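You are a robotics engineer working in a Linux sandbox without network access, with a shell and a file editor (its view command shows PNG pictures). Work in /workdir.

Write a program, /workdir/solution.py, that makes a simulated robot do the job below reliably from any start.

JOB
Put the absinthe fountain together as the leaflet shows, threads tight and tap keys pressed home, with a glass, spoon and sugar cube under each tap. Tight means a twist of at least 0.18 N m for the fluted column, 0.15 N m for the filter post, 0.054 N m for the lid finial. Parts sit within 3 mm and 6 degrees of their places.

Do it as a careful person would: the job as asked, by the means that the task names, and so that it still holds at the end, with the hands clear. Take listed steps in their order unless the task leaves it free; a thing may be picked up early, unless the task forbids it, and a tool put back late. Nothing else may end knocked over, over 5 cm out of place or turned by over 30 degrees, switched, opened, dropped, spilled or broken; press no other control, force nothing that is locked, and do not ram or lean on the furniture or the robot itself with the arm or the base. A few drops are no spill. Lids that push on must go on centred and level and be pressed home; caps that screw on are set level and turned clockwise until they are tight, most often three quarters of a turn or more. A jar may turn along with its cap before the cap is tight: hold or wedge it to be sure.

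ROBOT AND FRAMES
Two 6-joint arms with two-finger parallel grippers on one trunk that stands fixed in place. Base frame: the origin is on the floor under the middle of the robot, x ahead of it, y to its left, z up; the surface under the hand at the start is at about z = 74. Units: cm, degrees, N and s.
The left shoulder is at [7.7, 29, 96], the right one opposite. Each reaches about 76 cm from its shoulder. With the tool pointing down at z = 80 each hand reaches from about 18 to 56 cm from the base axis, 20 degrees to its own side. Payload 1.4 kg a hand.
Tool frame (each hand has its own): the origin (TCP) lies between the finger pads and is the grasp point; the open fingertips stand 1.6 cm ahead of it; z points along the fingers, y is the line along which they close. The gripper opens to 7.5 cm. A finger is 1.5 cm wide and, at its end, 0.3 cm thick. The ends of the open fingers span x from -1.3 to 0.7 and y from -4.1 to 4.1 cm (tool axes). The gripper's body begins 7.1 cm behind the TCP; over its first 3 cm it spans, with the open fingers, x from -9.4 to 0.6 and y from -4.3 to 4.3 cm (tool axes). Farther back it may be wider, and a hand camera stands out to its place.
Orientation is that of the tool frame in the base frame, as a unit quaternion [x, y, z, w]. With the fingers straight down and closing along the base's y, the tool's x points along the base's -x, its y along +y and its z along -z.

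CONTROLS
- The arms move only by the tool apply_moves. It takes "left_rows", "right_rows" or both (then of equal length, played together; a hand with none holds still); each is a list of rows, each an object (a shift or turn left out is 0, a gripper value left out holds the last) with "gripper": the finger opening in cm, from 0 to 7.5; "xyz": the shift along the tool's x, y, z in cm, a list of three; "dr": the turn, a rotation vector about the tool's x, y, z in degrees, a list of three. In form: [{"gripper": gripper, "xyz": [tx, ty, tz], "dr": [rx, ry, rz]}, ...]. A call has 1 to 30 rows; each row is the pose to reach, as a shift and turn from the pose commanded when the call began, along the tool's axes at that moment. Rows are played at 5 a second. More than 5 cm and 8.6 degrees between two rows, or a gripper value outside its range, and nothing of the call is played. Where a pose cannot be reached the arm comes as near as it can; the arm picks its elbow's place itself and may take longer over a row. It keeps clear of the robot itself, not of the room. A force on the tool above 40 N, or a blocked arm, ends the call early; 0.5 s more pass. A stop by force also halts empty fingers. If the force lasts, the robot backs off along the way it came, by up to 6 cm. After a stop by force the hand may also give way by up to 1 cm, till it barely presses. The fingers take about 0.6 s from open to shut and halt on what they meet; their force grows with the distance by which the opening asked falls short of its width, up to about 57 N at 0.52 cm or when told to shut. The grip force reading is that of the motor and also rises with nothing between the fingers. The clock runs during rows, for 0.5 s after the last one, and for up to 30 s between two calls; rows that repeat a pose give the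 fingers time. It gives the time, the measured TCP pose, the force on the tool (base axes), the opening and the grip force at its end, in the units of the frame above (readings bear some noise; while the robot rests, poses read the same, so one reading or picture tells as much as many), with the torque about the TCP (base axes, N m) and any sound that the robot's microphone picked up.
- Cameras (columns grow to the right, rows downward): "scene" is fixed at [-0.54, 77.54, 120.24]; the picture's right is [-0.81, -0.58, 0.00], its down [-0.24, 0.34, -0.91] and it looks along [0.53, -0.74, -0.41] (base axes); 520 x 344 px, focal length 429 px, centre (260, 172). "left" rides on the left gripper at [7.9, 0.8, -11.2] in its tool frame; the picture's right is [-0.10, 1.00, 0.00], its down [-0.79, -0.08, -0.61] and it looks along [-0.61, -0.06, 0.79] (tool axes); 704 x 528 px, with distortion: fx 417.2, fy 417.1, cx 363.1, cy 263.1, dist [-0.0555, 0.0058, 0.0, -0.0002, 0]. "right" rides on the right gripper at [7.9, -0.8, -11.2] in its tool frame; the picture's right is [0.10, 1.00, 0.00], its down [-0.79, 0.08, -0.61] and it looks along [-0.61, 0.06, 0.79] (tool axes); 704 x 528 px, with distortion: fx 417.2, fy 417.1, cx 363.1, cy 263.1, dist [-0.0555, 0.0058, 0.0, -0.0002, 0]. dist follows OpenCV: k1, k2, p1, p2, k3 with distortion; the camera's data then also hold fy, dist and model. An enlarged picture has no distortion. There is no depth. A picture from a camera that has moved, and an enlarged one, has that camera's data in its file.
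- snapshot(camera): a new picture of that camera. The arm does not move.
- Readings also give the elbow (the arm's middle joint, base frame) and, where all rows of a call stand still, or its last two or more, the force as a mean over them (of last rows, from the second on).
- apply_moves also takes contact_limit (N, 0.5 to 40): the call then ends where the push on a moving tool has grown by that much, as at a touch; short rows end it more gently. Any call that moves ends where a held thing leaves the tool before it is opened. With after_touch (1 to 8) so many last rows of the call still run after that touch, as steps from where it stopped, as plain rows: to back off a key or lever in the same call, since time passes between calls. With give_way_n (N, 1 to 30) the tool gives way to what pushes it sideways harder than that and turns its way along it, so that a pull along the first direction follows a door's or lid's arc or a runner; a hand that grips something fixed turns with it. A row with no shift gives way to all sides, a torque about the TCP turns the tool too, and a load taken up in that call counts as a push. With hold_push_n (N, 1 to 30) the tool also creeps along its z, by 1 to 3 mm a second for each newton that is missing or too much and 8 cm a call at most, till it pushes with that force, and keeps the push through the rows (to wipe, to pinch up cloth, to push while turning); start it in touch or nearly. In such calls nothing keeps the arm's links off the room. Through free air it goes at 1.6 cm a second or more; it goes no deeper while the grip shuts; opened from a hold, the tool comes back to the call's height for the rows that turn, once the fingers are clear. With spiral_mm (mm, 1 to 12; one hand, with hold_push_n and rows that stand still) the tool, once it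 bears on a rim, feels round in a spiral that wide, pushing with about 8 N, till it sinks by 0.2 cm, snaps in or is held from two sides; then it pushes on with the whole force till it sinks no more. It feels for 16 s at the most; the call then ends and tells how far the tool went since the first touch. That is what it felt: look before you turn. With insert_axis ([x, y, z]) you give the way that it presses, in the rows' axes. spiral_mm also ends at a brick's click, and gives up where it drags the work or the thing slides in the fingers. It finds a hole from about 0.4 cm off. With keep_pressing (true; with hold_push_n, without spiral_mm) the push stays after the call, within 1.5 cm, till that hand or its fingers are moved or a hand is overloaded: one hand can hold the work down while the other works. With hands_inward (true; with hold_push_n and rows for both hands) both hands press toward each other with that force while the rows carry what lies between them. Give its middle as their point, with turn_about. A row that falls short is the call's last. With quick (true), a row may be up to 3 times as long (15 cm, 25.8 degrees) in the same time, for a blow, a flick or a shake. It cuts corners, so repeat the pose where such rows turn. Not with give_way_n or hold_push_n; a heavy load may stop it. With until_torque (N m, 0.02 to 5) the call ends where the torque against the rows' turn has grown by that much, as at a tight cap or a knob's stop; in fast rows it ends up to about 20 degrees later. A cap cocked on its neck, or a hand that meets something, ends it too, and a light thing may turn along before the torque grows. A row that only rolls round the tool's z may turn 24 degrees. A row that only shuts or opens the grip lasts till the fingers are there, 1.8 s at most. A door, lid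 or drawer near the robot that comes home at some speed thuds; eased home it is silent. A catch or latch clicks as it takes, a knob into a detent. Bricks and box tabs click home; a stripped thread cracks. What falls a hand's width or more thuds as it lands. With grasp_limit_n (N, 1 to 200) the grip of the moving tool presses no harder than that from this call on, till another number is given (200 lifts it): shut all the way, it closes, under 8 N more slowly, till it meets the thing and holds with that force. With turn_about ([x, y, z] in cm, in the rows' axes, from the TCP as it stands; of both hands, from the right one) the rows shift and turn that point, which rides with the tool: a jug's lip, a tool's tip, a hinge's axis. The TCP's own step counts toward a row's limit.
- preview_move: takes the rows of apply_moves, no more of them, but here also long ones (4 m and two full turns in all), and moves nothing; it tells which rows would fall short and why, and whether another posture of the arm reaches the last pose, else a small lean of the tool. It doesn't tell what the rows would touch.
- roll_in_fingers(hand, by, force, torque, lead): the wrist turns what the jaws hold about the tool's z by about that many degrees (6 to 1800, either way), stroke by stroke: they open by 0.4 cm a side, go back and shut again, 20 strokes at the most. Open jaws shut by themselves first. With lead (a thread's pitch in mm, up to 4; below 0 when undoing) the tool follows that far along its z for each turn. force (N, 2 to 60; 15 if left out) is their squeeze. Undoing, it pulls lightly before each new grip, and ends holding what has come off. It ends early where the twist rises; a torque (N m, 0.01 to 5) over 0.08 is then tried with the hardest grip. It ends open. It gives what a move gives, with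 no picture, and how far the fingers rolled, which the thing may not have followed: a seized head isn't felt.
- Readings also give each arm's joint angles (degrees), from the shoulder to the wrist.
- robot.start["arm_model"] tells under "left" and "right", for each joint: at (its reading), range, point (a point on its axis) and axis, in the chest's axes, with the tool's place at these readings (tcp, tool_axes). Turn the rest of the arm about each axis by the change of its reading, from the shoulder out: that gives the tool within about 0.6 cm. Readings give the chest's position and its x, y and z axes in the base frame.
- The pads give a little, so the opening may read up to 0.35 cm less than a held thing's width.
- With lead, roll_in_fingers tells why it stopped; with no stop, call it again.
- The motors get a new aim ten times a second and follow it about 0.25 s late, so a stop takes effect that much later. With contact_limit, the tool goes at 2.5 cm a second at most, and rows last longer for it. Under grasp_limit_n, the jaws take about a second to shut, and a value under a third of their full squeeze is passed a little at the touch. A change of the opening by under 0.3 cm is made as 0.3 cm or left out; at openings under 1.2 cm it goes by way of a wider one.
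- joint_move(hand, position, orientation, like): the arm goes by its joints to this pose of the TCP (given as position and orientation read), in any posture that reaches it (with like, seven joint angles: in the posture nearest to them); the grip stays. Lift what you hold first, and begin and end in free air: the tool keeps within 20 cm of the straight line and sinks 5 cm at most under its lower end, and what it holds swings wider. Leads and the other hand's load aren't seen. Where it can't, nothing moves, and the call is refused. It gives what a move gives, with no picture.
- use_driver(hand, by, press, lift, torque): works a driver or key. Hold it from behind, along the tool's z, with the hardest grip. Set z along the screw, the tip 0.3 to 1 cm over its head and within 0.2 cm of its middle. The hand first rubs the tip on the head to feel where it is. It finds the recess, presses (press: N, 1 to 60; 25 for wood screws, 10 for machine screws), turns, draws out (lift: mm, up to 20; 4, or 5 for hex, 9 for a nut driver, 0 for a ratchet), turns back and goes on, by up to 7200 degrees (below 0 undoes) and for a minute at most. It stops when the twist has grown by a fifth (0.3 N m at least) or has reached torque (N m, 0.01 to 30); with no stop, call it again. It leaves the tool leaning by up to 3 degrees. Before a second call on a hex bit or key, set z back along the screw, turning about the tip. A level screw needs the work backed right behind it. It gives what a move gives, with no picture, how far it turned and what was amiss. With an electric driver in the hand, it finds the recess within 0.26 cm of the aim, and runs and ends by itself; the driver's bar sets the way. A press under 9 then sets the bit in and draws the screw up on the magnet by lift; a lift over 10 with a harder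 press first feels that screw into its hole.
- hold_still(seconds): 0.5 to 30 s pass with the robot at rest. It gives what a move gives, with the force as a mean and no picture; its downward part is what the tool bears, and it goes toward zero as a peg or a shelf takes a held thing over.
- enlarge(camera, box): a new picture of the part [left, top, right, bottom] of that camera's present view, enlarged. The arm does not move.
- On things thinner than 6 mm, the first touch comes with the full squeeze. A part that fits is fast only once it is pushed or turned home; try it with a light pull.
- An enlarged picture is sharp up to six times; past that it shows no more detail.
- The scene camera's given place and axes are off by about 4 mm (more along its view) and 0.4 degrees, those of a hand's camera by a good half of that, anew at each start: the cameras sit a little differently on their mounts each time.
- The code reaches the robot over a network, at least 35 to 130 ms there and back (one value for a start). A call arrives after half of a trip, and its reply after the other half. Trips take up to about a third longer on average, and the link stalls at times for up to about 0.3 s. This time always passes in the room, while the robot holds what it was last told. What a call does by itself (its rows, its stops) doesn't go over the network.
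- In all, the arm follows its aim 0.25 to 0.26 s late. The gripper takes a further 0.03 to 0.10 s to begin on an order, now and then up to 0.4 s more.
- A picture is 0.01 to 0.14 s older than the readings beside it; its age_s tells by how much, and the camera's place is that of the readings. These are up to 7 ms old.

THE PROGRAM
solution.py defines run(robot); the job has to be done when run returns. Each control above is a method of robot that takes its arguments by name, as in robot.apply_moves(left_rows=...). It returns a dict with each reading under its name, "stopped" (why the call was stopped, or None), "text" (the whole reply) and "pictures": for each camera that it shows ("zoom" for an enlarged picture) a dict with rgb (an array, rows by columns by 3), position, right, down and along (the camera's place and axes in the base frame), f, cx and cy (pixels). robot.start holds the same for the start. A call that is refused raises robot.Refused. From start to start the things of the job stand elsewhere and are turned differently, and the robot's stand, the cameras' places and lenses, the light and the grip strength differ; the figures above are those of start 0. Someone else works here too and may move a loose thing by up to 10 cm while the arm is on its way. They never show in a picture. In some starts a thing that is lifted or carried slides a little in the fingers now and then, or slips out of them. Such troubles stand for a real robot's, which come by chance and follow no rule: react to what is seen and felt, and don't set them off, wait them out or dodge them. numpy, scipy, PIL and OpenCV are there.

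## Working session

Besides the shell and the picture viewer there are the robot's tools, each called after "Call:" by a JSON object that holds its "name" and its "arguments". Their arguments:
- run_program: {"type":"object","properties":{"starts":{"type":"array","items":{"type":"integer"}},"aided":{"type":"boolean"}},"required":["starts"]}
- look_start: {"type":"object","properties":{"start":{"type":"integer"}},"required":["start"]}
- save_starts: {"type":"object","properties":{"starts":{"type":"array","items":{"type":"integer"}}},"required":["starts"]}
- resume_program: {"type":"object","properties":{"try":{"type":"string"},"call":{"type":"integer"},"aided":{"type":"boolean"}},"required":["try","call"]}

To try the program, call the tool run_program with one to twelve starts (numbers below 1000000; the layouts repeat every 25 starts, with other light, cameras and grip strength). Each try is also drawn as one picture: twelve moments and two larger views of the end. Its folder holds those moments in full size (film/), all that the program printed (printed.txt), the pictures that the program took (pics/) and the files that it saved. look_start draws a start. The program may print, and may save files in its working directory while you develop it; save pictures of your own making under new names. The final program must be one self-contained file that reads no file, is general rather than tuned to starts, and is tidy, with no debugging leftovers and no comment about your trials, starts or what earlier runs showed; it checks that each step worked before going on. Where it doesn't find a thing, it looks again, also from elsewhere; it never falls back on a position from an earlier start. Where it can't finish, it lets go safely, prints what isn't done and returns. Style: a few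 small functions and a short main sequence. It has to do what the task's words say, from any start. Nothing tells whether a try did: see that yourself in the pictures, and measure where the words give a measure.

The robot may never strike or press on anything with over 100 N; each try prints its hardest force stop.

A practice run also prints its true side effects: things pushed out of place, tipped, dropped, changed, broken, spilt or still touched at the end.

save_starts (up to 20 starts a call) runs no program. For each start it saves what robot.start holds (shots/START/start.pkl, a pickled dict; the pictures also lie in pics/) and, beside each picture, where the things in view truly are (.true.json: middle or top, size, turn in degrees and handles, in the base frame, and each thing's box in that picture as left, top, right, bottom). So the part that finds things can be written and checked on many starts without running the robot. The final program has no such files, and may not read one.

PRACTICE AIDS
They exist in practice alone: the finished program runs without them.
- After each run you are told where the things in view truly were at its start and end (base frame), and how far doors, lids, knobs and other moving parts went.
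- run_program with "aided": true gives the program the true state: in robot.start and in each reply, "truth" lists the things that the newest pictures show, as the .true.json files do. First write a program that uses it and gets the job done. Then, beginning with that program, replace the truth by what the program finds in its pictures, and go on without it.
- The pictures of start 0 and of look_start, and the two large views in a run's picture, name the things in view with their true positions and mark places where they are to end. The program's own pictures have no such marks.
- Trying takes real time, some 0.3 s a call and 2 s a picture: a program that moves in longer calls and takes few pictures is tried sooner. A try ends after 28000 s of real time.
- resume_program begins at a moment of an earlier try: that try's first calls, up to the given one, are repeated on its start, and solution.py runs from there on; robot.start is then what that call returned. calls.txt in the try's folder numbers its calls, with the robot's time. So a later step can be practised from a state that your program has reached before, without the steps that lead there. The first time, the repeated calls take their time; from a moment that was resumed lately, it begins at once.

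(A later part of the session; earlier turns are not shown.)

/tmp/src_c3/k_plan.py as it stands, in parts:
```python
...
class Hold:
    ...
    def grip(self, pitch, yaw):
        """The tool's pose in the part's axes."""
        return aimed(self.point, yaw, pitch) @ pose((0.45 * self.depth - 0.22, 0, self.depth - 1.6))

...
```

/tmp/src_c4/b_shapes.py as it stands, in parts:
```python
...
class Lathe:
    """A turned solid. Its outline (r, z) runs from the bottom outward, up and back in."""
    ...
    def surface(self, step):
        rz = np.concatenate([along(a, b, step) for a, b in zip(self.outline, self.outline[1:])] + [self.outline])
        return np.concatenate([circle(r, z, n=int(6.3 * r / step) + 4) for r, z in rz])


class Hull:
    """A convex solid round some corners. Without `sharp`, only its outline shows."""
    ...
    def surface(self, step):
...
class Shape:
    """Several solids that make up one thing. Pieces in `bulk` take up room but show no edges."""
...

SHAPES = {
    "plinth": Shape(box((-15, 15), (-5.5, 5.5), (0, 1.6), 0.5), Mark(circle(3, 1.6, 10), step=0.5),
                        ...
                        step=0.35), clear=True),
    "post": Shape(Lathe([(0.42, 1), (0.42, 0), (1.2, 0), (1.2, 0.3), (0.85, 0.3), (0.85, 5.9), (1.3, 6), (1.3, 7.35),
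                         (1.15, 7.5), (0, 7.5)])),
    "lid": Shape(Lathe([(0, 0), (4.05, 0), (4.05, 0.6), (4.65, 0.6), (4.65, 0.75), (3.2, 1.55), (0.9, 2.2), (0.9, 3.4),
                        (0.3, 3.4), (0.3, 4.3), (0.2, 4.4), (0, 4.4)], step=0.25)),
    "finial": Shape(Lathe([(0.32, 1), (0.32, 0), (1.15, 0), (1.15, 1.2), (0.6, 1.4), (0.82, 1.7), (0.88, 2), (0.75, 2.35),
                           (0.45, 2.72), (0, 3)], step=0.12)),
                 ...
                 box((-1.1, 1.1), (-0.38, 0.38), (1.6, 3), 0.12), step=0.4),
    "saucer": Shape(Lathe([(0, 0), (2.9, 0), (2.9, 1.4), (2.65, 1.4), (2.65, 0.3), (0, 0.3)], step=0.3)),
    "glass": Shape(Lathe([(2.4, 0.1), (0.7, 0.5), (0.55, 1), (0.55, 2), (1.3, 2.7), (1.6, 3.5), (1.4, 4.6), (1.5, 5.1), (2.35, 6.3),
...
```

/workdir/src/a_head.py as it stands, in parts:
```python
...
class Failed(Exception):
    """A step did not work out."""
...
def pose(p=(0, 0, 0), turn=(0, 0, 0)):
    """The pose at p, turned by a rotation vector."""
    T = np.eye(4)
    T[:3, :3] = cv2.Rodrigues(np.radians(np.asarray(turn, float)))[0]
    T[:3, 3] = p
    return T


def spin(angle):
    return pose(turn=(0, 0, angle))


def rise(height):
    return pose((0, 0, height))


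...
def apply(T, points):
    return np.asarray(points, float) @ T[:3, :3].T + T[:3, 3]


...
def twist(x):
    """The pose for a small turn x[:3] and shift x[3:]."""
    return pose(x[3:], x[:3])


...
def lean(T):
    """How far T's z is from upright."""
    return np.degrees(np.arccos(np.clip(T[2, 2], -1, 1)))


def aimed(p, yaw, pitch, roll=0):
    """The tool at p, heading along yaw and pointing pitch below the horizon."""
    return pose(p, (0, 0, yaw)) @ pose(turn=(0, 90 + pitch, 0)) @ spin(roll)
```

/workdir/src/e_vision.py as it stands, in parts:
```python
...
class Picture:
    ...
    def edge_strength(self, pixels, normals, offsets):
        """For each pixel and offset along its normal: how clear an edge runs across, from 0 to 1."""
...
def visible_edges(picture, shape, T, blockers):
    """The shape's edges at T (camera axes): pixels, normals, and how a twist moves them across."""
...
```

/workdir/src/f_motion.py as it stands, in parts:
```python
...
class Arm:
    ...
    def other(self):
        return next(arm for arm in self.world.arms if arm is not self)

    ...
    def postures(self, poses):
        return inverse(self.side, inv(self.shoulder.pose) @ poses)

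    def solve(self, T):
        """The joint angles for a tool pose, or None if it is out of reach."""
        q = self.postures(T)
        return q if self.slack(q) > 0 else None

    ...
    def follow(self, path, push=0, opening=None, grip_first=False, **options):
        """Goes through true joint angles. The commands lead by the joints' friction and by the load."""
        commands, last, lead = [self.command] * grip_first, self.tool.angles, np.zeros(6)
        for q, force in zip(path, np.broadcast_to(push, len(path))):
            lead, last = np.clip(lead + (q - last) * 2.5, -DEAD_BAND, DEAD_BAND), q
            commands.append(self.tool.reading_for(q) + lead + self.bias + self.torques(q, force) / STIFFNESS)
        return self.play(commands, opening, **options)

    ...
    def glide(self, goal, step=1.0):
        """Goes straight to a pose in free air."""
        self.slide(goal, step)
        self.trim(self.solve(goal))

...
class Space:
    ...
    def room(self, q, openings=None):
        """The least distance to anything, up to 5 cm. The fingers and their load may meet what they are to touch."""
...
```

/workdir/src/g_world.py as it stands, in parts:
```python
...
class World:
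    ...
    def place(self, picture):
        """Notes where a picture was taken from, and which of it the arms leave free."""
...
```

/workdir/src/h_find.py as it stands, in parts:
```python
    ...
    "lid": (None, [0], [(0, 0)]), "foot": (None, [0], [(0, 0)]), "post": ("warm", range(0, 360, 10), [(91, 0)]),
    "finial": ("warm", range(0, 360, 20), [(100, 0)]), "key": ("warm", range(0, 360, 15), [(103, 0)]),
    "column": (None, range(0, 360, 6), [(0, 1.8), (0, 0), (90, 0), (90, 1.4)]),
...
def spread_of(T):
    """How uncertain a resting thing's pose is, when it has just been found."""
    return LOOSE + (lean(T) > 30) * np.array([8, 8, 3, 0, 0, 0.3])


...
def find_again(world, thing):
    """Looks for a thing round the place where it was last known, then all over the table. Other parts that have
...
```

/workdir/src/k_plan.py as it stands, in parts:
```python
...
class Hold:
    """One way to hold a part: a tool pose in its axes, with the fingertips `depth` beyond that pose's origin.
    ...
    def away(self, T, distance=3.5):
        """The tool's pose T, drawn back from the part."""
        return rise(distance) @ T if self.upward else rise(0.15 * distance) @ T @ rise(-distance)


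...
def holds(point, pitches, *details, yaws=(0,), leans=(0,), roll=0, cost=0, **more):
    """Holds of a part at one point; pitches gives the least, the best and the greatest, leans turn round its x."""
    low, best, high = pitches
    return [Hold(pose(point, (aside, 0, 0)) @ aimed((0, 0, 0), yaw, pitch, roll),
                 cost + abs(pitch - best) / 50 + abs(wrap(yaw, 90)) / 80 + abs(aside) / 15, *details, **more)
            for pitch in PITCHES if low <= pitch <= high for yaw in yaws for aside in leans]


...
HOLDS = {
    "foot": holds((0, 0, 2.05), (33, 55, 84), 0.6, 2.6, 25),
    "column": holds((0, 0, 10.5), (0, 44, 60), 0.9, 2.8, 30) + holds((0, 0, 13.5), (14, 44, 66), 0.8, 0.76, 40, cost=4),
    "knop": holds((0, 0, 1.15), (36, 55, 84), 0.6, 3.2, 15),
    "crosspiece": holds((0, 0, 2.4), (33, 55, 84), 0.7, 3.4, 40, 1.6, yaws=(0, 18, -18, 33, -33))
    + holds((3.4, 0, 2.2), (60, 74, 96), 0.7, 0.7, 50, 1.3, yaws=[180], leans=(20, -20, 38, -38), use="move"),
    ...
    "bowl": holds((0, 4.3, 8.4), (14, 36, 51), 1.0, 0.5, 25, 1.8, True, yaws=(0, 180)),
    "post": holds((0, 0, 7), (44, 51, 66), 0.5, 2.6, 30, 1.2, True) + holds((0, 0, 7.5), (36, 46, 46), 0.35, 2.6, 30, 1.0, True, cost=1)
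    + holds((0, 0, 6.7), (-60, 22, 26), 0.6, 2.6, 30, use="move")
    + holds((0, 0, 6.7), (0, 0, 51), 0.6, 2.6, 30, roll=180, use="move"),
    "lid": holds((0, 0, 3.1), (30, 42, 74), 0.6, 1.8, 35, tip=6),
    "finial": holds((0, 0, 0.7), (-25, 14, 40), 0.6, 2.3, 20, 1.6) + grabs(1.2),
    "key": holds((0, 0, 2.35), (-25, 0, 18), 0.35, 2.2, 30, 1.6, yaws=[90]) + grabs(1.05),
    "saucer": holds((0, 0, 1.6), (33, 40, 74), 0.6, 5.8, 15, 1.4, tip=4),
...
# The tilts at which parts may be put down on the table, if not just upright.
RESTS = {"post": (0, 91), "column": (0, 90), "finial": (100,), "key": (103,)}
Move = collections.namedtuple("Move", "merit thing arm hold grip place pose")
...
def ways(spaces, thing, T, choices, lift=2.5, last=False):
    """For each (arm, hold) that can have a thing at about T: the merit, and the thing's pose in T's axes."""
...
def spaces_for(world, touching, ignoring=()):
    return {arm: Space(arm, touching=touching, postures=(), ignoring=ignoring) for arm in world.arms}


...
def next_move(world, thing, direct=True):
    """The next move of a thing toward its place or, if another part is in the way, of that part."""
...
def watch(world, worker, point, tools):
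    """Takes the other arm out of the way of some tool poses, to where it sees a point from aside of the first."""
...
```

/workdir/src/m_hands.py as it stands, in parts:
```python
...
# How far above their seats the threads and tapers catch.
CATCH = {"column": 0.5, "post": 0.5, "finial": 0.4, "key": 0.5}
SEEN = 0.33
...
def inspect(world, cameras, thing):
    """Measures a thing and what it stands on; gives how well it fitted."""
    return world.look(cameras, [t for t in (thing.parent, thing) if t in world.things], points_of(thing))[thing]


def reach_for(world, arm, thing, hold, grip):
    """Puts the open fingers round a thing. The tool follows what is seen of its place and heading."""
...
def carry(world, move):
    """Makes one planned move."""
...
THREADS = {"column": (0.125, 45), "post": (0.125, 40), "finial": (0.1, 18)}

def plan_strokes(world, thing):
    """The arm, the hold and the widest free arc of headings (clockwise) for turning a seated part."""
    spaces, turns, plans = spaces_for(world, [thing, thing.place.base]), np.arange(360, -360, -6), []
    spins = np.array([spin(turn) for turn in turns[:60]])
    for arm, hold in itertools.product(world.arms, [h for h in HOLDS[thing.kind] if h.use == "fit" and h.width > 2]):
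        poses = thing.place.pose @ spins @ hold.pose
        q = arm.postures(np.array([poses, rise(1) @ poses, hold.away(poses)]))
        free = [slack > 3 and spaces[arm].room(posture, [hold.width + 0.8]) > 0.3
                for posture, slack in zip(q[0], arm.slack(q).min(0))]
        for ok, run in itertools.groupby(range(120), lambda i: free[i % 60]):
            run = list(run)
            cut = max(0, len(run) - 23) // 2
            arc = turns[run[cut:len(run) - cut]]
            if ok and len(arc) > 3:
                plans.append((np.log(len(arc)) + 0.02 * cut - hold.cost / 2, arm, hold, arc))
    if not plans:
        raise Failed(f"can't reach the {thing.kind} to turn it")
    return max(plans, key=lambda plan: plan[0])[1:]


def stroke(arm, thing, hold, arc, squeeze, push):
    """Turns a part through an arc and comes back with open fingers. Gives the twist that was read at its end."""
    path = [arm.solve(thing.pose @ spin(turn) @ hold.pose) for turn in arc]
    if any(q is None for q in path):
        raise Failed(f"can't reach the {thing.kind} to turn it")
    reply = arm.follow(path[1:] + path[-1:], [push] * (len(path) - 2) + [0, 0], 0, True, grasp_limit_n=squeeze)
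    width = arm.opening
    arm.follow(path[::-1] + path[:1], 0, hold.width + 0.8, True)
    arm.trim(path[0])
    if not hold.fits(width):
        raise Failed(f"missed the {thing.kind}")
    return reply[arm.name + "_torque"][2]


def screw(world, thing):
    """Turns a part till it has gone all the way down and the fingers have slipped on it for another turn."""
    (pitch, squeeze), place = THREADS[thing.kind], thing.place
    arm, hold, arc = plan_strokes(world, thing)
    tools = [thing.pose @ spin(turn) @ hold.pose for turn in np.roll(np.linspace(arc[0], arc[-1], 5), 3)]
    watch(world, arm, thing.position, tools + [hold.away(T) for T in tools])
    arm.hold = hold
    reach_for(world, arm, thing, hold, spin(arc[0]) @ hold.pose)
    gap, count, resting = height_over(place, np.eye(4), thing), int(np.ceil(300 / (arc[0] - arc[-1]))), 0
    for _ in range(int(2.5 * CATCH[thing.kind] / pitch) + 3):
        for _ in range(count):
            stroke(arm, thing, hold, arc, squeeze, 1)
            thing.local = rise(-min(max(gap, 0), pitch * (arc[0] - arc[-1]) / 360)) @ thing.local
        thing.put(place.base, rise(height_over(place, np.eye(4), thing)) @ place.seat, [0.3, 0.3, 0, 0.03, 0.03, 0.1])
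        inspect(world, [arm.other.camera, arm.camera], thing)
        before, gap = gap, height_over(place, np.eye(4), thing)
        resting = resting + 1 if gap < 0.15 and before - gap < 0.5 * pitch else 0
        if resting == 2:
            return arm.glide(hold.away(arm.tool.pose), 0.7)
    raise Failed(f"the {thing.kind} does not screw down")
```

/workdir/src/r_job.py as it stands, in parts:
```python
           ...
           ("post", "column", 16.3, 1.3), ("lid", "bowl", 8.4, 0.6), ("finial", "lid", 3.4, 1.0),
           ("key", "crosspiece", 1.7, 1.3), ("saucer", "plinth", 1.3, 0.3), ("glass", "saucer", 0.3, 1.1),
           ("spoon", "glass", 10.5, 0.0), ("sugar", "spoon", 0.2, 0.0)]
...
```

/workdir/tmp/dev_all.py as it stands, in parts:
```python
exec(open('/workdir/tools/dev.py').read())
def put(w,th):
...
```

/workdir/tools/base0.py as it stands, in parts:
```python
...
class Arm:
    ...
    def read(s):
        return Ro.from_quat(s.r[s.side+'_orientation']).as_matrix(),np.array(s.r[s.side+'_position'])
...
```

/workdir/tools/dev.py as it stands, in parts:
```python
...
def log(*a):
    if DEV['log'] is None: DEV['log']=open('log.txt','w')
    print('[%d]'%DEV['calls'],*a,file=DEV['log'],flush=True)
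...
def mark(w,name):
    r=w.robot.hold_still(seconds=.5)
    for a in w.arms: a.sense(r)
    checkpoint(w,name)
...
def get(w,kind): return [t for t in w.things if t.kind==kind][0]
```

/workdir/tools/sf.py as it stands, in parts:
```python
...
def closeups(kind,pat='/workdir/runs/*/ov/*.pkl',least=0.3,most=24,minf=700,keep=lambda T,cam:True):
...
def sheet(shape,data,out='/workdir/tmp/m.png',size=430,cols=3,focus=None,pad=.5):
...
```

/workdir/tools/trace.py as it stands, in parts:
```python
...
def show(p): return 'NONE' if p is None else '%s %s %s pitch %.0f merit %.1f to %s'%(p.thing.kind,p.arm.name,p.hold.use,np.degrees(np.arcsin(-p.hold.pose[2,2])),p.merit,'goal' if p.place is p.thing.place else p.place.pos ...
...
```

View /workdir/tmp/m.png

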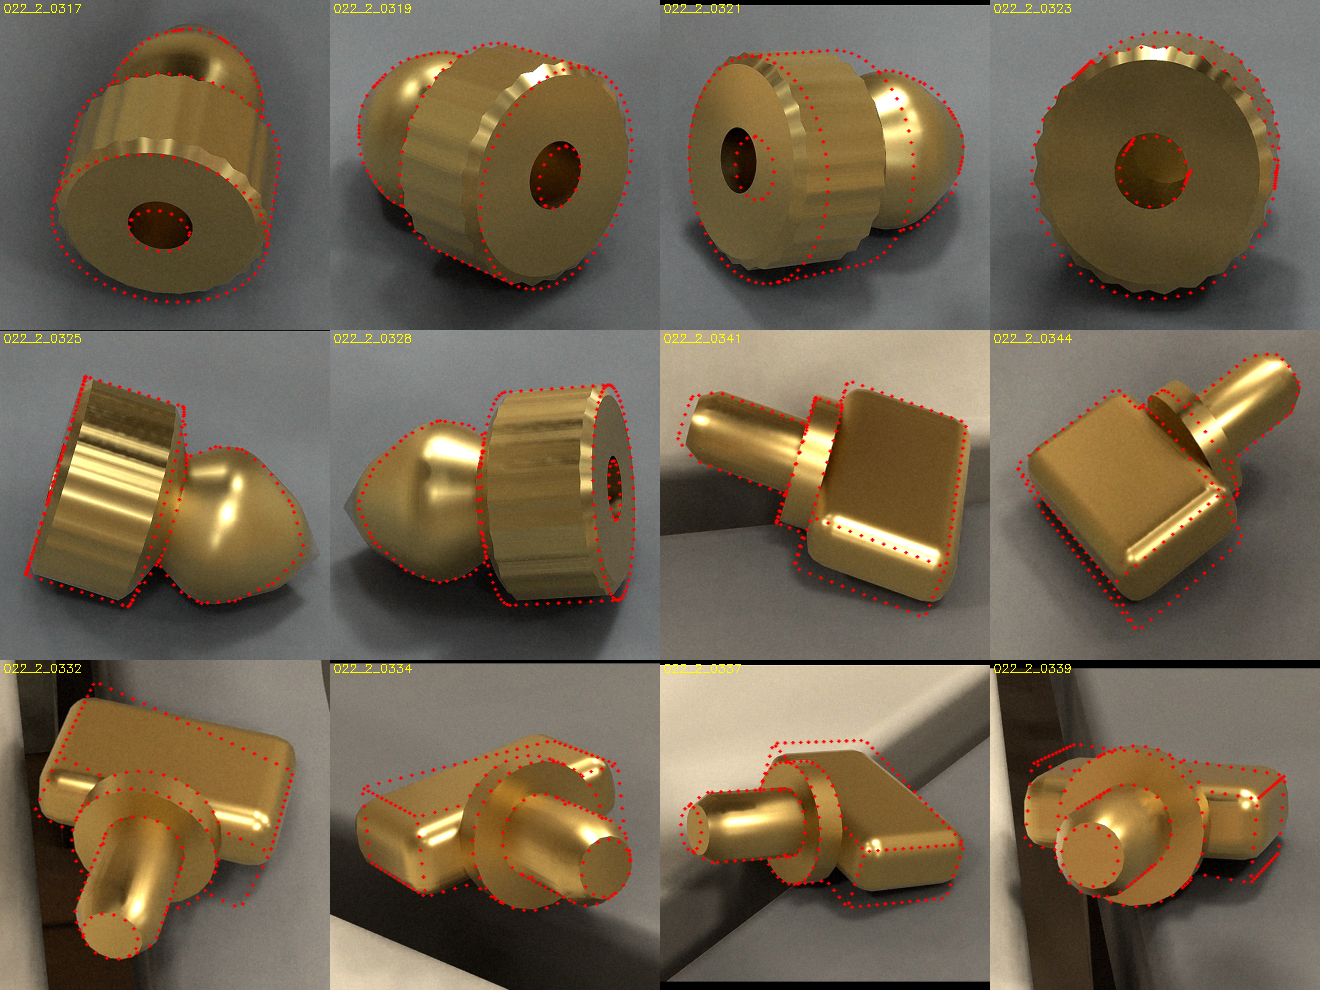

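```bash
cd /workdir; cat >> tools/sf.py <<'E'
def joint(make,P,data,rounds=4,span=.12):
    """one shared world pose; each view may shift a little across its sight"""
    W=data[len(data)//2][0].pose@data[len(data)//2][1]; off=np.zeros((len(data),3))
    def views(W,off): return [[d[0],pose(o)@inv(d[0].pose)@W,[]] for d,o in zip(data,off)]
    def soft(shape,vs,k):
        tot=0
        for p,T,bl in vs:
            px,n,J=visible_edges(p,shape,T,bl); w=k*p.f/T[2,3]; o=np.linspace(-2*w,2*w,15); t,raw=p.edge_strength(px,n,o)
            tot+=(((t**2)*np.exp(-.5*(o/w)**2)).max(1)-.25).sum()/100
        return tot/len(vs)
    for r in range(rounds):
        k=max(.015,.06*.6**r); sh=make(**P); M=pose(sh.middle); g=np.linspace(-1,1,9)
        for _ in range(2):
            for i in range(6):
                c=[W@M@twist(np.eye(6)[i]*v*span*(40 if i<3 else 1))@inv(M) for v in g]; W=c[np.argmax([soft(sh,views(X,off),k)-1e-4*abs(v) for X,v in zip(c,g)])]
            for j in range(len(data)):
                for i in range(2):
                    c=[off[j]+np.eye(3)[i]*v*span for v in g]; off[j]=c[np.argmax([soft(sh,[[data[j][0],pose(o)@inv(data[j][0].pose)@W,[]]],k) for o in c])]
        for key in P:
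            c=P[key]+g*span*.7; P[key]=round(float(c[np.argmax([soft(make(**{**P,key:v}),views(W,off),k)-1e-4*abs(u) for v,u in zip(c,g)])]),3)
        span*=.65
    sh=make(**P); print(P,'lean %.1f'%lean(W),'x up %.2f'%W[2,0],'low %.2f'%apply(W,np.concatenate([s.surface(.1) for s in sh.solids]))[:,2].min(),'off',abs(off).max())
    return sh,views(W,off)
E
cat > tmp/s1.py <<'E'
exec(open('/workdir/tools/sf.py').read())
a=closeups('finial','/workdir/runs/022*/ov/*.pkl',minf=0)[1:7]; b=closeups('key','/workdir/runs/022*/ov/*.pkl',minf=0)[1:9]
def fin(hr=.35,r0=1.,z0=.12,R=1.1,z1=1.1,rn=.62,zn=1.3,r2=.8,r3=.83,r4=.72,r5=.45,top=3.1):
    return Shape(Lathe([(hr,1),(hr,0),(r0,0),(R,z0),(R,z1),(rn,zn),(r2,1.6),(r3,1.9),(r4,2.3),(r5,2.7),(0,top)],step=.12))
def key(rt=.27,zt=.25,rp=.39,z1=1.3,rc=.7,z2=1.6,w=1.1,t=.3,top=3,c=.13):
    pad=[(sx*(w-a*c),sy*(t-b*c),(z2+top)/2+sz*((top-z2)/2-d*c)) for sx,sy,sz in itertools.product((1,-1),repeat=3) for a,b,d in 1-np.eye(3)]
    return Shape(Lathe([(0,0),(rt,0),(rp,zt),(rp,z1),(rc,z1),(rc,z2),(0,z2)],step=.12),Hull(pad,.12,False),step=.4)
import inspect as I
D=lambda f:{k:v.default for k,v in I.signature(f).parameters.items()}
a=a[:2]+a[3:]+a[2:3]; a=a[:3]+[a[4]]+[a[3]]+a[5:]
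sa,a=joint(fin,D(fin),a,5); sb,b=joint(key,D(key),b,5)
sheet(sa,a,'tmp/a.png',size=300,cols=4,pad=.3); sheet(sb,b[:6],'tmp/b.png',size=300,cols=4,pad=.3)
A,B=cv2.imread('tmp/a.png'),cv2.imread('tmp/b.png'); A[300:,600:]=B[300:,:600]
cv2.imwrite('tmp/m.png',np.vstack([A,B[:300]]))
def mk(fr=1.2,f=.4,fc=.6,r=.85,hc=5.85,h0=6.1,hr=1.3,h1=7.55,tr=1.17,top=7.7):
    return Shape(Lathe([(0.42, 1), (0.42, 0), (fr, 0), (fr, f), (r, fc), (r, hc), (hr, h0), (hr, h1),(tr, top), (0, top)]))
data=closeups('post','/workdir/runs/02[01]_start2/ov/*.pkl',most=30,keep=lambda T,c:(c@T)[2,3]<74.6 and lean(c@T)<10)
for d in data: d[1]=d[1]@rise(-.2)
print(len(data)); joint(mk,D(mk),data,5)
data=closeups('post','/workdir/runs/02[01]_start10/ov/*.pkl',most=30,keep=lambda T,c:(c@T)[2,3]<74.6 and lean(c@T)<10)
for d in data: d[1]=d[1]@rise(-.2)
print(len(data)); joint(mk,D(mk),data,5)
E
export OMP_NUM_THREADS=1 OPENBLAS_NUM_THREADS=1; time python3 tmp/s1.py
```

```text
{'hr': 0.345, 'r0': 1.002, 'z0': 0.098, 'R': 1.114, 'z1': 1.102, 'rn': 0.695, 'zn': 1.369, 'r2': 0.737, 'r3': 0.875, 'r4': 0.789, 'r5': 0.563, 'top': 3.217} lean 102.7 x up -0.01 low 74.04 off 0.0741448125Traceback (most recent call last):
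  File "/workdir/tmp/s1.py", line 11, in <module>
    sa,a=joint(fin,D(fin),a,5); sb,b=joint(key,D(key),b,5)
                                     ~~~~~^^^^^^^^^^^^^^^^
  File "<string>", line 71, in joint
  File "<string>", line 64, in soft
  File "/workdir/src/e_vision.py", line 43, in edge_strength
    gx, gy = (np.atleast_3d(cv2.remap(s, at.astype(np.float32), None, cv2.INTER_LINEAR)) for s in self.slopes)
    ^^^^^^
  File "/workdir/src/e_vision.py", line 43, in <genexpr>
    gx, gy = (np.atleast_3d(cv2.remap(s, at.astype(np.float32), None, cv2.INTER_LINEAR)) for s in self.slopes)
                            ~~~~~~~~~^^^^^^^^^^^^^^^^^^^^^^^^^^^^^^^^^^^^^^^^^^^^^^^^^^
cv2.error: OpenCV(4.12.0) /io/opencv/modules/imgproc/src/imgwarp.cpp:1703: error: (-215:Assertion failed) !_map1.empty() in function 'remap'


real	0m12.973s
user	0m12.537s
sys	0m0.123s
```

View /workdir/tmp/m.png

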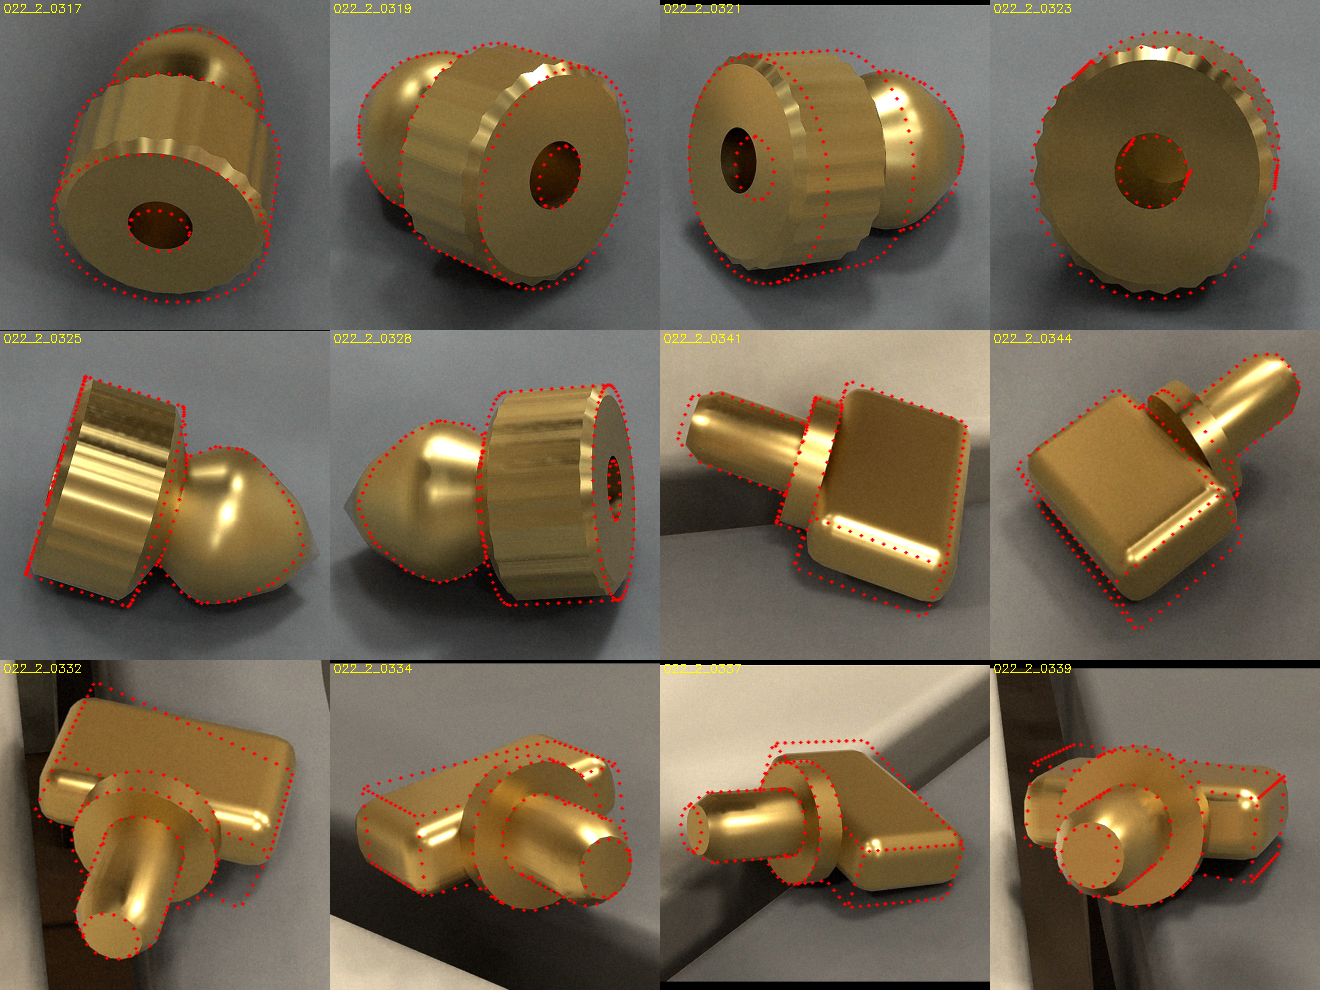

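```bash
cd /workdir; sed -i 's/sb,b=joint(key,D(key),b,5)/sb,b2=joint(key,D(key),b[4:],5); sb,b=joint(key,D(key),b[:4],5); b+=b2/' tmp/s1.py; export OMP_NUM_THREADS=1 OPENBLAS_NUM_THREADS=1; time python3 tmp/s1.py && python3 -c "
import cv2; im=cv2.imread('tmp/m.png'); cv2.imwrite('tmp/m2.png',cv2.resize(im,None,fx=.8,fy=.8,interpolation=cv2.INTER_AREA))"
```

```text
{'hr': 0.345, 'r0': 1.002, 'z0': 0.098, 'R': 1.114, 'z1': 1.102, 'rn': 0.695, 'zn': 1.369, 'r2': 0.737, 'r3': 0.875, 'r4': 0.789, 'r5': 0.563, 'top': 3.217} lean 102.7 x up -0.01 low 74.04 off 0.0741448125Traceback (most recent call last):
  File "/workdir/tmp/s1.py", line 11, in <module>
    sa,a=joint(fin,D(fin),a,5); sb,b2=joint(key,D(key),b[4:],5); sb,b=joint(key,D(key),b[:4],5); b+=b2
                                      ~~~~~^^^^^^^^^^^^^^^^^^^^
  File "<string>", line 71, in joint
  File "<string>", line 64, in soft
  File "/workdir/src/e_vision.py", line 43, in edge_strength
    gx, gy = (np.atleast_3d(cv2.remap(s, at.astype(np.float32), None, cv2.INTER_LINEAR)) for s in self.slopes)
    ^^^^^^
  File "/workdir/src/e_vision.py", line 43, in <genexpr>
    gx, gy = (np.atleast_3d(cv2.remap(s, at.astype(np.float32), None, cv2.INTER_LINEAR)) for s in self.slopes)
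                            ~~~~~~~~~^^^^^^^^^^^^^^^^^^^^^^^^^^^^^^^^^^^^^^^^^^^^^^^^^^
cv2.error: OpenCV(4.12.0) /io/opencv/modules/imgproc/src/imgwarp.cpp:1703: error: (-215:Assertion failed) !_map1.empty() in function 'remap'


real	0m9.096s
user	0m9.039s
sys	0m0.056s
```

```bash
cd /workdir; sed -i 's/sb,b2=joint(key,D(key),b\[4:\],5); sb,b=joint(key,D(key),b\[:4\],5); b+=b2/sb,b=joint(key,D(key),[d for d in b if norm((d[0].pose@d[1]-b[0][0].pose@b[0][1])[:3,3])<1],5)/' tmp/s1.py; export OMP_NUM_THREADS=1 OPENBLAS_NUM_THREADS=1; rm tmp/m.png; time python3 tmp/s1.py; python3 -c "
import cv2; im=cv2.imread('tmp/m.png'); cv2.imwrite('tmp/m2.png',cv2.resize(im,None,fx=.8,fy=.8,interpolation=cv2.INTER_AREA))"
```

```text
{'hr': 0.345, 'r0': 1.002, 'z0': 0.098, 'R': 1.114, 'z1': 1.102, 'rn': 0.695, 'zn': 1.369, 'r2': 0.737, 'r3': 0.875, 'r4': 0.789, 'r5': 0.563, 'top': 3.217} lean 102.7 x up -0.01 low 74.04 off 0.0741448125
{'rt': 0.265, 'zt': 0.251, 'rp': 0.397, 'z1': 1.273, 'rc': 0.694, 'z2': 1.579, 'w': 1.163, 't': 0.307, 'top': 3.102, 'c': 0.13} lean 104.2 x up 0.05 low 73.92 off 0.042675
7
{'fr': 1.196, 'f': 0.375, 'fc': 0.601, 'r': 0.854, 'hc': 5.909, 'h0': 6.1, 'hr': 1.323, 'h1': 7.6, 'tr': 1.208, 'top': 7.695} lean 0.2 x up -0.00 low 73.90 off 0.0802085625
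3
{'fr': 1.189, 'f': 0.427, 'fc': 0.636, 'r': 0.843, 'hc': 5.883, 'h0': 6.092, 'hr': 1.3, 'h1': 7.592, 'tr': 1.17, 'top': 7.691} lean 0.2 x up -0.00 low 73.92 off 0.05091375
real	0m37.666s
user	0m37.357s
sys	0m0.145s
```

View /workdir/tmp/m2.png

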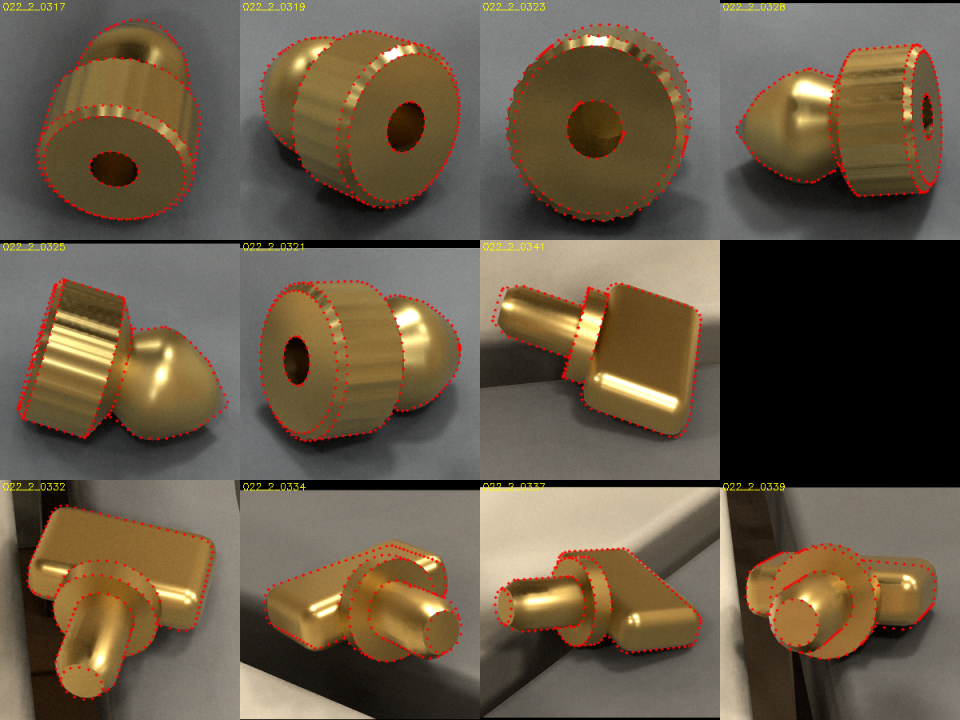

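```bash
cd /workdir; python3 - <<'E'
def sub(p,a,b,n=1):
    s=open(p).read(); assert s.count(a)>=1,(p,a); open(p,'w').write(s.replace(a,b) if n==0 else s.replace(a,b,n))
def between(p,a,b,new):
    s=open(p).read(); i=s.index(a); j=s.index(b,i) if b else len(s); open(p,'w').write(s[:i]+new+s[j:])
p='src/b_shapes.py'
between(p,'    "post": Shape','    "lid": Shape','''    "post": Shape(Lathe([(0.44, 1), (0.44, 0), (1.2, 0), (1.2, 0.4), (0.85, 0.6), (0.85, 5.9), (1.3, 6.1), (1.3, 7.59),
                         (1.19, 7.7), (0, 7.7)])),
''')
between(p,'    "finial": Shape','    "saucer": Shape','''    "finial": Shape(Lathe([(0.35, 1), (0.35, 0), (1, 0), (1.11, 0.1), (1.11, 1.1), (0.66, 1.36), (0.76, 1.6), (0.87, 1.92),
                           (0.79, 2.3), (0.55, 2.7), (0, 3.2)], step=0.12)),
    "key": key_shape(),
''')
sub(p,'''SHAPES = {''','''def key_shape():
    paddle = [np.multiply(signs, (1.15, 0.3, 0.75) - 0.13 * inward) + 2.25 * UP
              for signs in itertools.product((1, -1), repeat=3) for inward in 1 - np.eye(3)]
    return Shape(Lathe([(0, 0), (0.27, 0), (0.4, 0.22), (0.4, 1.2), (0.7, 1.2), (0.7, 1.5), (0, 1.5)], step=0.12),
                 Hull(paddle, 0.12, sharp=False), step=0.4)


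SHAPES = {''')
p='src/h_find.py'
sub(p,'[(100, 0)]','[(103, 0)]'); sub(p,'"key": ("warm", range(0, 360, 15), [(103, 0)])','"key": ("warm", range(0, 360, 15), [(104, 0)])')
sub(p,'np.array([8, 8, 3, 0, 0, 0.3])','np.array([3, 3, 3, 0, 0, 0.08])')
p='src/k_plan.py'
sub(p,'"finial": (100,), "key": (103,)','"finial": (103,), "key": (104,)')
sub(p,'holds((0, 0, 7), (44, 51, 66)','holds((0, 0, 7.2), (44, 51, 66)'); sub(p,'holds((0, 0, 7.5), (36, 46, 46)','holds((0, 0, 7.7), (36, 46, 46)'); sub(p,'holds((0, 0, 6.7)','holds((0, 0, 6.9)',0)
sub(p,'holds((0, 0, 0.7), (-25, 14, 40), 0.6, 2.3,','holds((0, 0, 0.7), (-25, 14, 40), 0.6, 2.2,')
sub(p,'holds((0, 0, 2.35), (-25, 0, 18), 0.35, 2.2,','holds((0, 0, 2.25), (-25, 0, 18), 0.35, 2.3,')
sub('src/r_job.py','("key", "crosspiece", 1.7, 1.3)','("key", "crosspiece", 1.8, 1.2)')
p='src/m_hands.py'
sub(p,'"post": 0.5, "finial": 0.4','"post": 0.6, "finial": 0.4')
between(p,'def plan_strokes','def stroke','''def plan_strokes(world, thing):
    """The arm, the hold and the widest free arc of headings (clockwise) for turning a part on its thread."""
    spaces, turns, plans = spaces_for(world, [thing, thing.place.base]), np.arange(360, -360, -6), []
    spins = np.array([spin(turn) for turn in turns[:60]])
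    for arm, hold in itertools.product(world.arms, [h for h in HOLDS[thing.kind] if h.use == "fit" and h.width > 2]):
        poses = thing.place.pose @ spins @ hold.pose
        q = arm.postures(np.array([poses, rise(1.2) @ poses, hold.away(rise(1) @ poses)]))
        free = [slack > 4 and spaces[arm].room(posture, [hold.width + 0.8]) > 0.3
                for posture, slack in zip(q[0], arm.slack(q[:2]).min(0))]
        for ok, run in itertools.groupby(range(120), lambda i: free[i % 60]):
            run = list(run)
            cut = max(0, len(run) - 23) // 2
            arc = turns[run[cut:len(run) - cut]]
            if ok and len(arc) > 3 and arm.slack(q[2, run[len(run) // 2] % 60]) > 2:
                plans.append((np.log(len(arc)) + 0.02 * cut - hold.cost / 2, arm, hold, arc))
    if not plans:
        raise Failed(f"can't reach the {thing.kind} to turn it")
    return max(plans, key=lambda plan: plan[0])[1:]


def arc_path(arm, thing, hold, arc):
    path = [arm.solve(thing.pose @ spin(turn) @ hold.pose) for turn in arc]
    if any(q is None for q in path):
        raise Failed(f"can't reach the {thing.kind} to turn it")
    return path


''')
between(p,'    path = [arm.solve(thing.pose @ spin(turn) @ hold.pose) for turn in arc]\n    if any(q is None for q in path):\n        raise Failed(f"can\'t reach the {thing.kind} to turn it")\n    reply','    reply = arm.follow','    path = arc_path(arm, thing, hold, arc)\n')
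sub(p,'''    reach_for(world, arm, thing, hold, spin(arc[0]) @ hold.pose)
''','''    reach_for(world, arm, thing, hold, spin(arc[len(arc) // 2]) @ hold.pose)
    arm.follow(arc_path(arm, thing, hold, arc[len(arc) // 2::-1]), 0, hold.width + 0.8, True)
''')
sub(p,'''            return arm.glide(hold.away''','''            arm.follow(arc_path(arm, thing, hold, arc[:len(arc) // 2 + 1]))
            return arm.glide(hold.away''')
s=open(p).read()
s+='''

# A key goes home when it is squeezed together with the spout under it.
PINCHES = [Hold(aimed(0.9 * UP, yaw, 0, roll), 0, 0.7, 4.7, 36, 2.4) for yaw in range(0, 180, 10) for roll in (90, -90)]


def press_home(world, key):
    """Presses a key into its tap, and sees that its collar sits on it."""
    options = ways(spaces_for(world, [key, key.parent]), key, key.pose, itertools.product(world.arms, PINCHES), 0)
    if not options:
        raise Failed("can't reach the key to press it")
    (arm, hold), (_, X) = max(options.items(), key=lambda option: option[1][0])
    tool = key.pose @ X @ hold.pose
    watch(world, arm, key.position, [tool, hold.away(tool)])
    arm.hold = hold
    reach_for(world, arm, key, hold, rise(-0.2) @ X @ hold.pose)
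    arm.grip(0, hold.squeeze, rows=6)
    arm.grip(hold.opening)
    arm.glide(hold.away(arm.tool.pose), 0.7)
    key.put(key.parent, rise(0.15) @ key.place.seat, [0.3, 0.3, 3, 0.03, 0.03, 0.2])
    inspect(world, [arm.camera, arm.other.camera], key)
'''
open(p,'w').write(s)
E
cat > solution.py <<'E'
exec(open('/workdir/tools/dev.py').read())
def put(w,th):
    for n in range(4):
        m=next_move(w,th); print(show(m),end='; ')
        try: carry(w,m)
        except Lost as e:
            print('LOST',e); mark(w,'lost'); find_again(w,m.thing); continue
        if m.place is th.place: break
        mark(w,'moved')
    w.loose.remove(th); mark(w,th.kind)
    finish(w,th)
def finish(w,th):
    if th.kind in THREADS: screw(w,th); mark(w,th.kind+'tight')
    if th.kind=='key': press_home(w,th); mark(w,'pressed')
@guard
def run(w):
    for k in w.things:
        if k.kind=='key': k.place.seat[2,3]=1.8; k.place.entry=1.2
    p=get(w,'post'); p.local=rise(-.2)@p.local; finish(w,p)
    while w.loose: put(w,w.loose[0])
E
```

```text
(no output)
```

Call:
{"name": "resume_program", "arguments": {"try": "021_start2", "call": 355, "aided": true}}

```text
start 2: the program ran to its end; ended at 1208 s after 195 calls; force stops 0; side effects: none; picture: runs/023_start2/film.png
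truly, at the start (base frame, cm): marble plinth middle [49.0, 2.0, 76.5], turned -90.0 degrees; bell foot middle [39.1, 22.1, 75.1], turned -3.0 degrees; green knop middle [30.5, 12.4, 74.8], turned -57.0 degrees; tap crosspiece middle [29.4, -6.8, 75.5], turned -102.0 degrees; rubber gasket middle [36.9, -3.0, 75.6], turned -84.0 degrees; fountain bowl middle [63.5, 29.4, 78.5], turned 107.0 degrees; domed lid middle [43.0, 32.7, 76.2], turned -86.0 degrees; pewter saucer middle [46.0, -22.0, 74.7], turned -33.0 degrees; absinthe glass middle [63.0, -1.4, 79.2], turned 75.0 degrees; slotted spoon middle [30.7, -27.1, 75.6], turned -89.0 degrees; sugar cube middle [59.1, -14.1, 74.7], turned -16.0 degrees; pewter saucer middle [63.3, -20.2, 74.7], turned -87.0 degrees; absinthe glass middle [59.9, -31.1, 79.2], turned 143.0 degrees; slotted spoon middle [36.1, -27.1, 75.6], turned -89.0 degrees; sugar cube middle [57.9, 14.6, 74.7], turned -135.0 degrees; fluted column middle [28.5, 34.4, 84.6], turned -86.0 degrees
truly, at the end (base frame, cm): marble plinth middle [49.0, 2.0, 76.5], turned -90.0 degrees; bell foot middle [48.9, 1.9, 76.7], turned -25.0 degrees; green knop middle [48.9, 1.9, 89.4], turned -84.0 degrees; tap crosspiece middle [49.0, 1.9, 91.7], turned -97.0 degrees; rubber gasket middle [48.9, 1.9, 93.4], turned -90.0 degrees; fountain bowl middle [48.9, 2.0, 98.2], turned 71.0 degrees; domed lid middle [48.9, 1.9, 104.2], turned -168.0 degrees; pewter saucer middle [46.0, -22.0, 74.7], turned -33.0 degrees; absinthe glass middle [63.0, -1.4, 79.2], turned 75.0 degrees; slotted spoon middle [30.7, -27.1, 75.6], turned -89.0 degrees; sugar cube middle [59.1, -14.1, 74.7], turned -16.0 degrees; pewter saucer middle [63.3, -20.2, 74.7], turned -87.0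 degrees; absinthe glass middle [59.9, -31.1, 79.2], turned 143.0 degrees; slotted spoon middle [36.1, -27.1, 75.6], turned -89.0 degrees; sugar cube middle [57.9, 14.6, 74.7], turned -135.0 degrees; fluted column middle [49.0, 2.0, 86.6], turned 156.0 degrees
resumed 021_start2/ck_post_355.pkl
ck posttight 430; lid left fit pitch 42 merit -0.1 to goal; ck lid 459; finial right fit pitch -0 merit -0.3 to goal; ck finial 491; ck finialtight 539; key left grab pitch 60 merit -4.9 to [34.   11.45 75.01]; FAILED stopped in row 1 (left hand): the held thing left the tool; the commanded pose is now the measured one
calls 550 pics 53 real 953 robot 890
```

```bash
cd /workdir; cat > tools/brief.sh <<'E'
#!/bin/bash
# brief.sh RUN [from] [to]
awk -F'[][]' -v a=${2:-0} -v b=${3:-99999} '$2>=a && $2<=b' runs/$1/log.txt | grep -E "weight|lower|feel|carry |TEXT|FAILED|strokes|stroke |grip |find_again|press|CHECK" | grep -v "^ " | cut -c1-130 | sed -E 's/lower to //; s/lateral //; s/^\[[0-9]+\] stroke Tz ([-0-9.]+) h ([-0-9.]+)[0-9]/\1:\2/; s/\(([0-9]\.[0-9]{2})[0-9]+/(\1/; s/  +/ /g' | paste -sd'|' | sed 's/CHECKPOINT \([a-z]*\)|/CK \1\n/g'
E
chmod +x tools/brief.sh; tools/brief.sh 023_start2; tail -32 runs/023_start2/log.txt | head -16 | cut -c1-130
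```

```text
[355] plan_strokes left pitch 44 arc [294 180]|0.01:0.64|-0.01:0.60|-0.01:0.56|-0.03:0.55|-0.02:0.51|-0.05:0.47|0.02:0.41|-0.02:0.37|0.12:0.33|0.00:0.32|0.04:0.28|0.06:0.24|0.00:0.21|0.05:0.17|0.01:0.13|0.01:0.10|0.00:0.07|-0.02:0.03|-0.02:-0.00|0.19:-0.00|0.26:-0.00|0.30:-0.05|0.29:-0.05|0.22:-0.05|[430] CK posttight
[439] grip left (0, 35) -> 1.69 34.1N|[441] weight lid 1.05 in hand off [-0.24 0.88 0.22 -0.1 -0.01 -0.12]|[452] -0.10 () got 0.02 [0.07 0.04]|[453] 0.00 (0.7, 0.4) got 0.02 [0.01 0.11]|[455] grip left (2.58,) -> 2.58 0.0N|[458] carry lid off [ 0.45 0.1 0. -0.07 -0.06 0.01]|[459] CK lid
[467] grip right (0, 20) -> 2.15 16.5N|[469] weight finial 0.88 in hand off [ 5.17 0.3 -0.28 -0.01 0.35 0.03]|[484] 0.30 () got 0.59 [-0.02 -0.04]|[485] 0.40 (0.7, 0.4) got 0.35 [-0. 0.05]|[487] grip right (3.05,) -> 3.04 0.0N|[490] carry finial off [-0.47 0.16 -0. -0.01 0.06 0.38]|[491] CK finial
[491] plan_strokes left pitch 22 arc [300 180]|0.06:0.34|0.01:0.31|0.02:0.27|0.09:0.22|0.00:0.19|0.02:0.16|-0.02:0.12|0.00:0.08|0.07:0.05|0.00:0.00|-0.03:0.00|0.09:-0.00|0.05:-0.01|0.00:-0.01|-0.02:-0.01|[539] CK finialtight
[550] TEXT stopped in row 1 (left hand): the held thing left the tool; the commanded pose is now the measured one|[550] grip FAILED stopped in row 1 (left hand): the held thing left the tool; the commanded pose is now the measured one|[550] carry FAILED stopped in row 1 (left hand): the held thing left the tool; the commanded pose is now the measured one
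[545] slide left miss [-0.05 -0.07  0.06] 0.7deg (1.0,) F[-1.2 -1.5  1.4]
[546]   see left key 0.75 n=158 shift [ 0.03 -0.   -0.03] turn 0.3
[547] slide left miss [0.08 0.11 0.1 ] 0.4deg (1.0,) F[-6.3 -3.2  4.4]
[548] slide left miss [0.1  0.02 0.12] 0.3deg (1.0,) F[-0.3 -0.6  0.7]
[549] slide left miss [-0.03  0.03  0.02] 0.5deg (1.0,) F[-0.3  0.5  1.1]
[550] TEXT stopped in row 1 (left hand): the held thing left the tool; the commanded pose is now the measured one
[550] grip FAILED stopped in row 1 (left hand): the held thing left the tool; the commanded pose is now the measured one
[550] carry FAILED stopped in row 1 (left hand): the held thing left the tool; the commanded pose is now the measured one
[550] Traceback (most recent call last):
  File "<string>", line 90, in run
  File "solution.py", line 20, in run
    while w.loose: put(w,w.loose[0])
                   ~~~^^^^^^^^^^^^^^
  File "solution.py", line 5, in put
    try: carry(w,m)
         ~~~~~^^^^^
```

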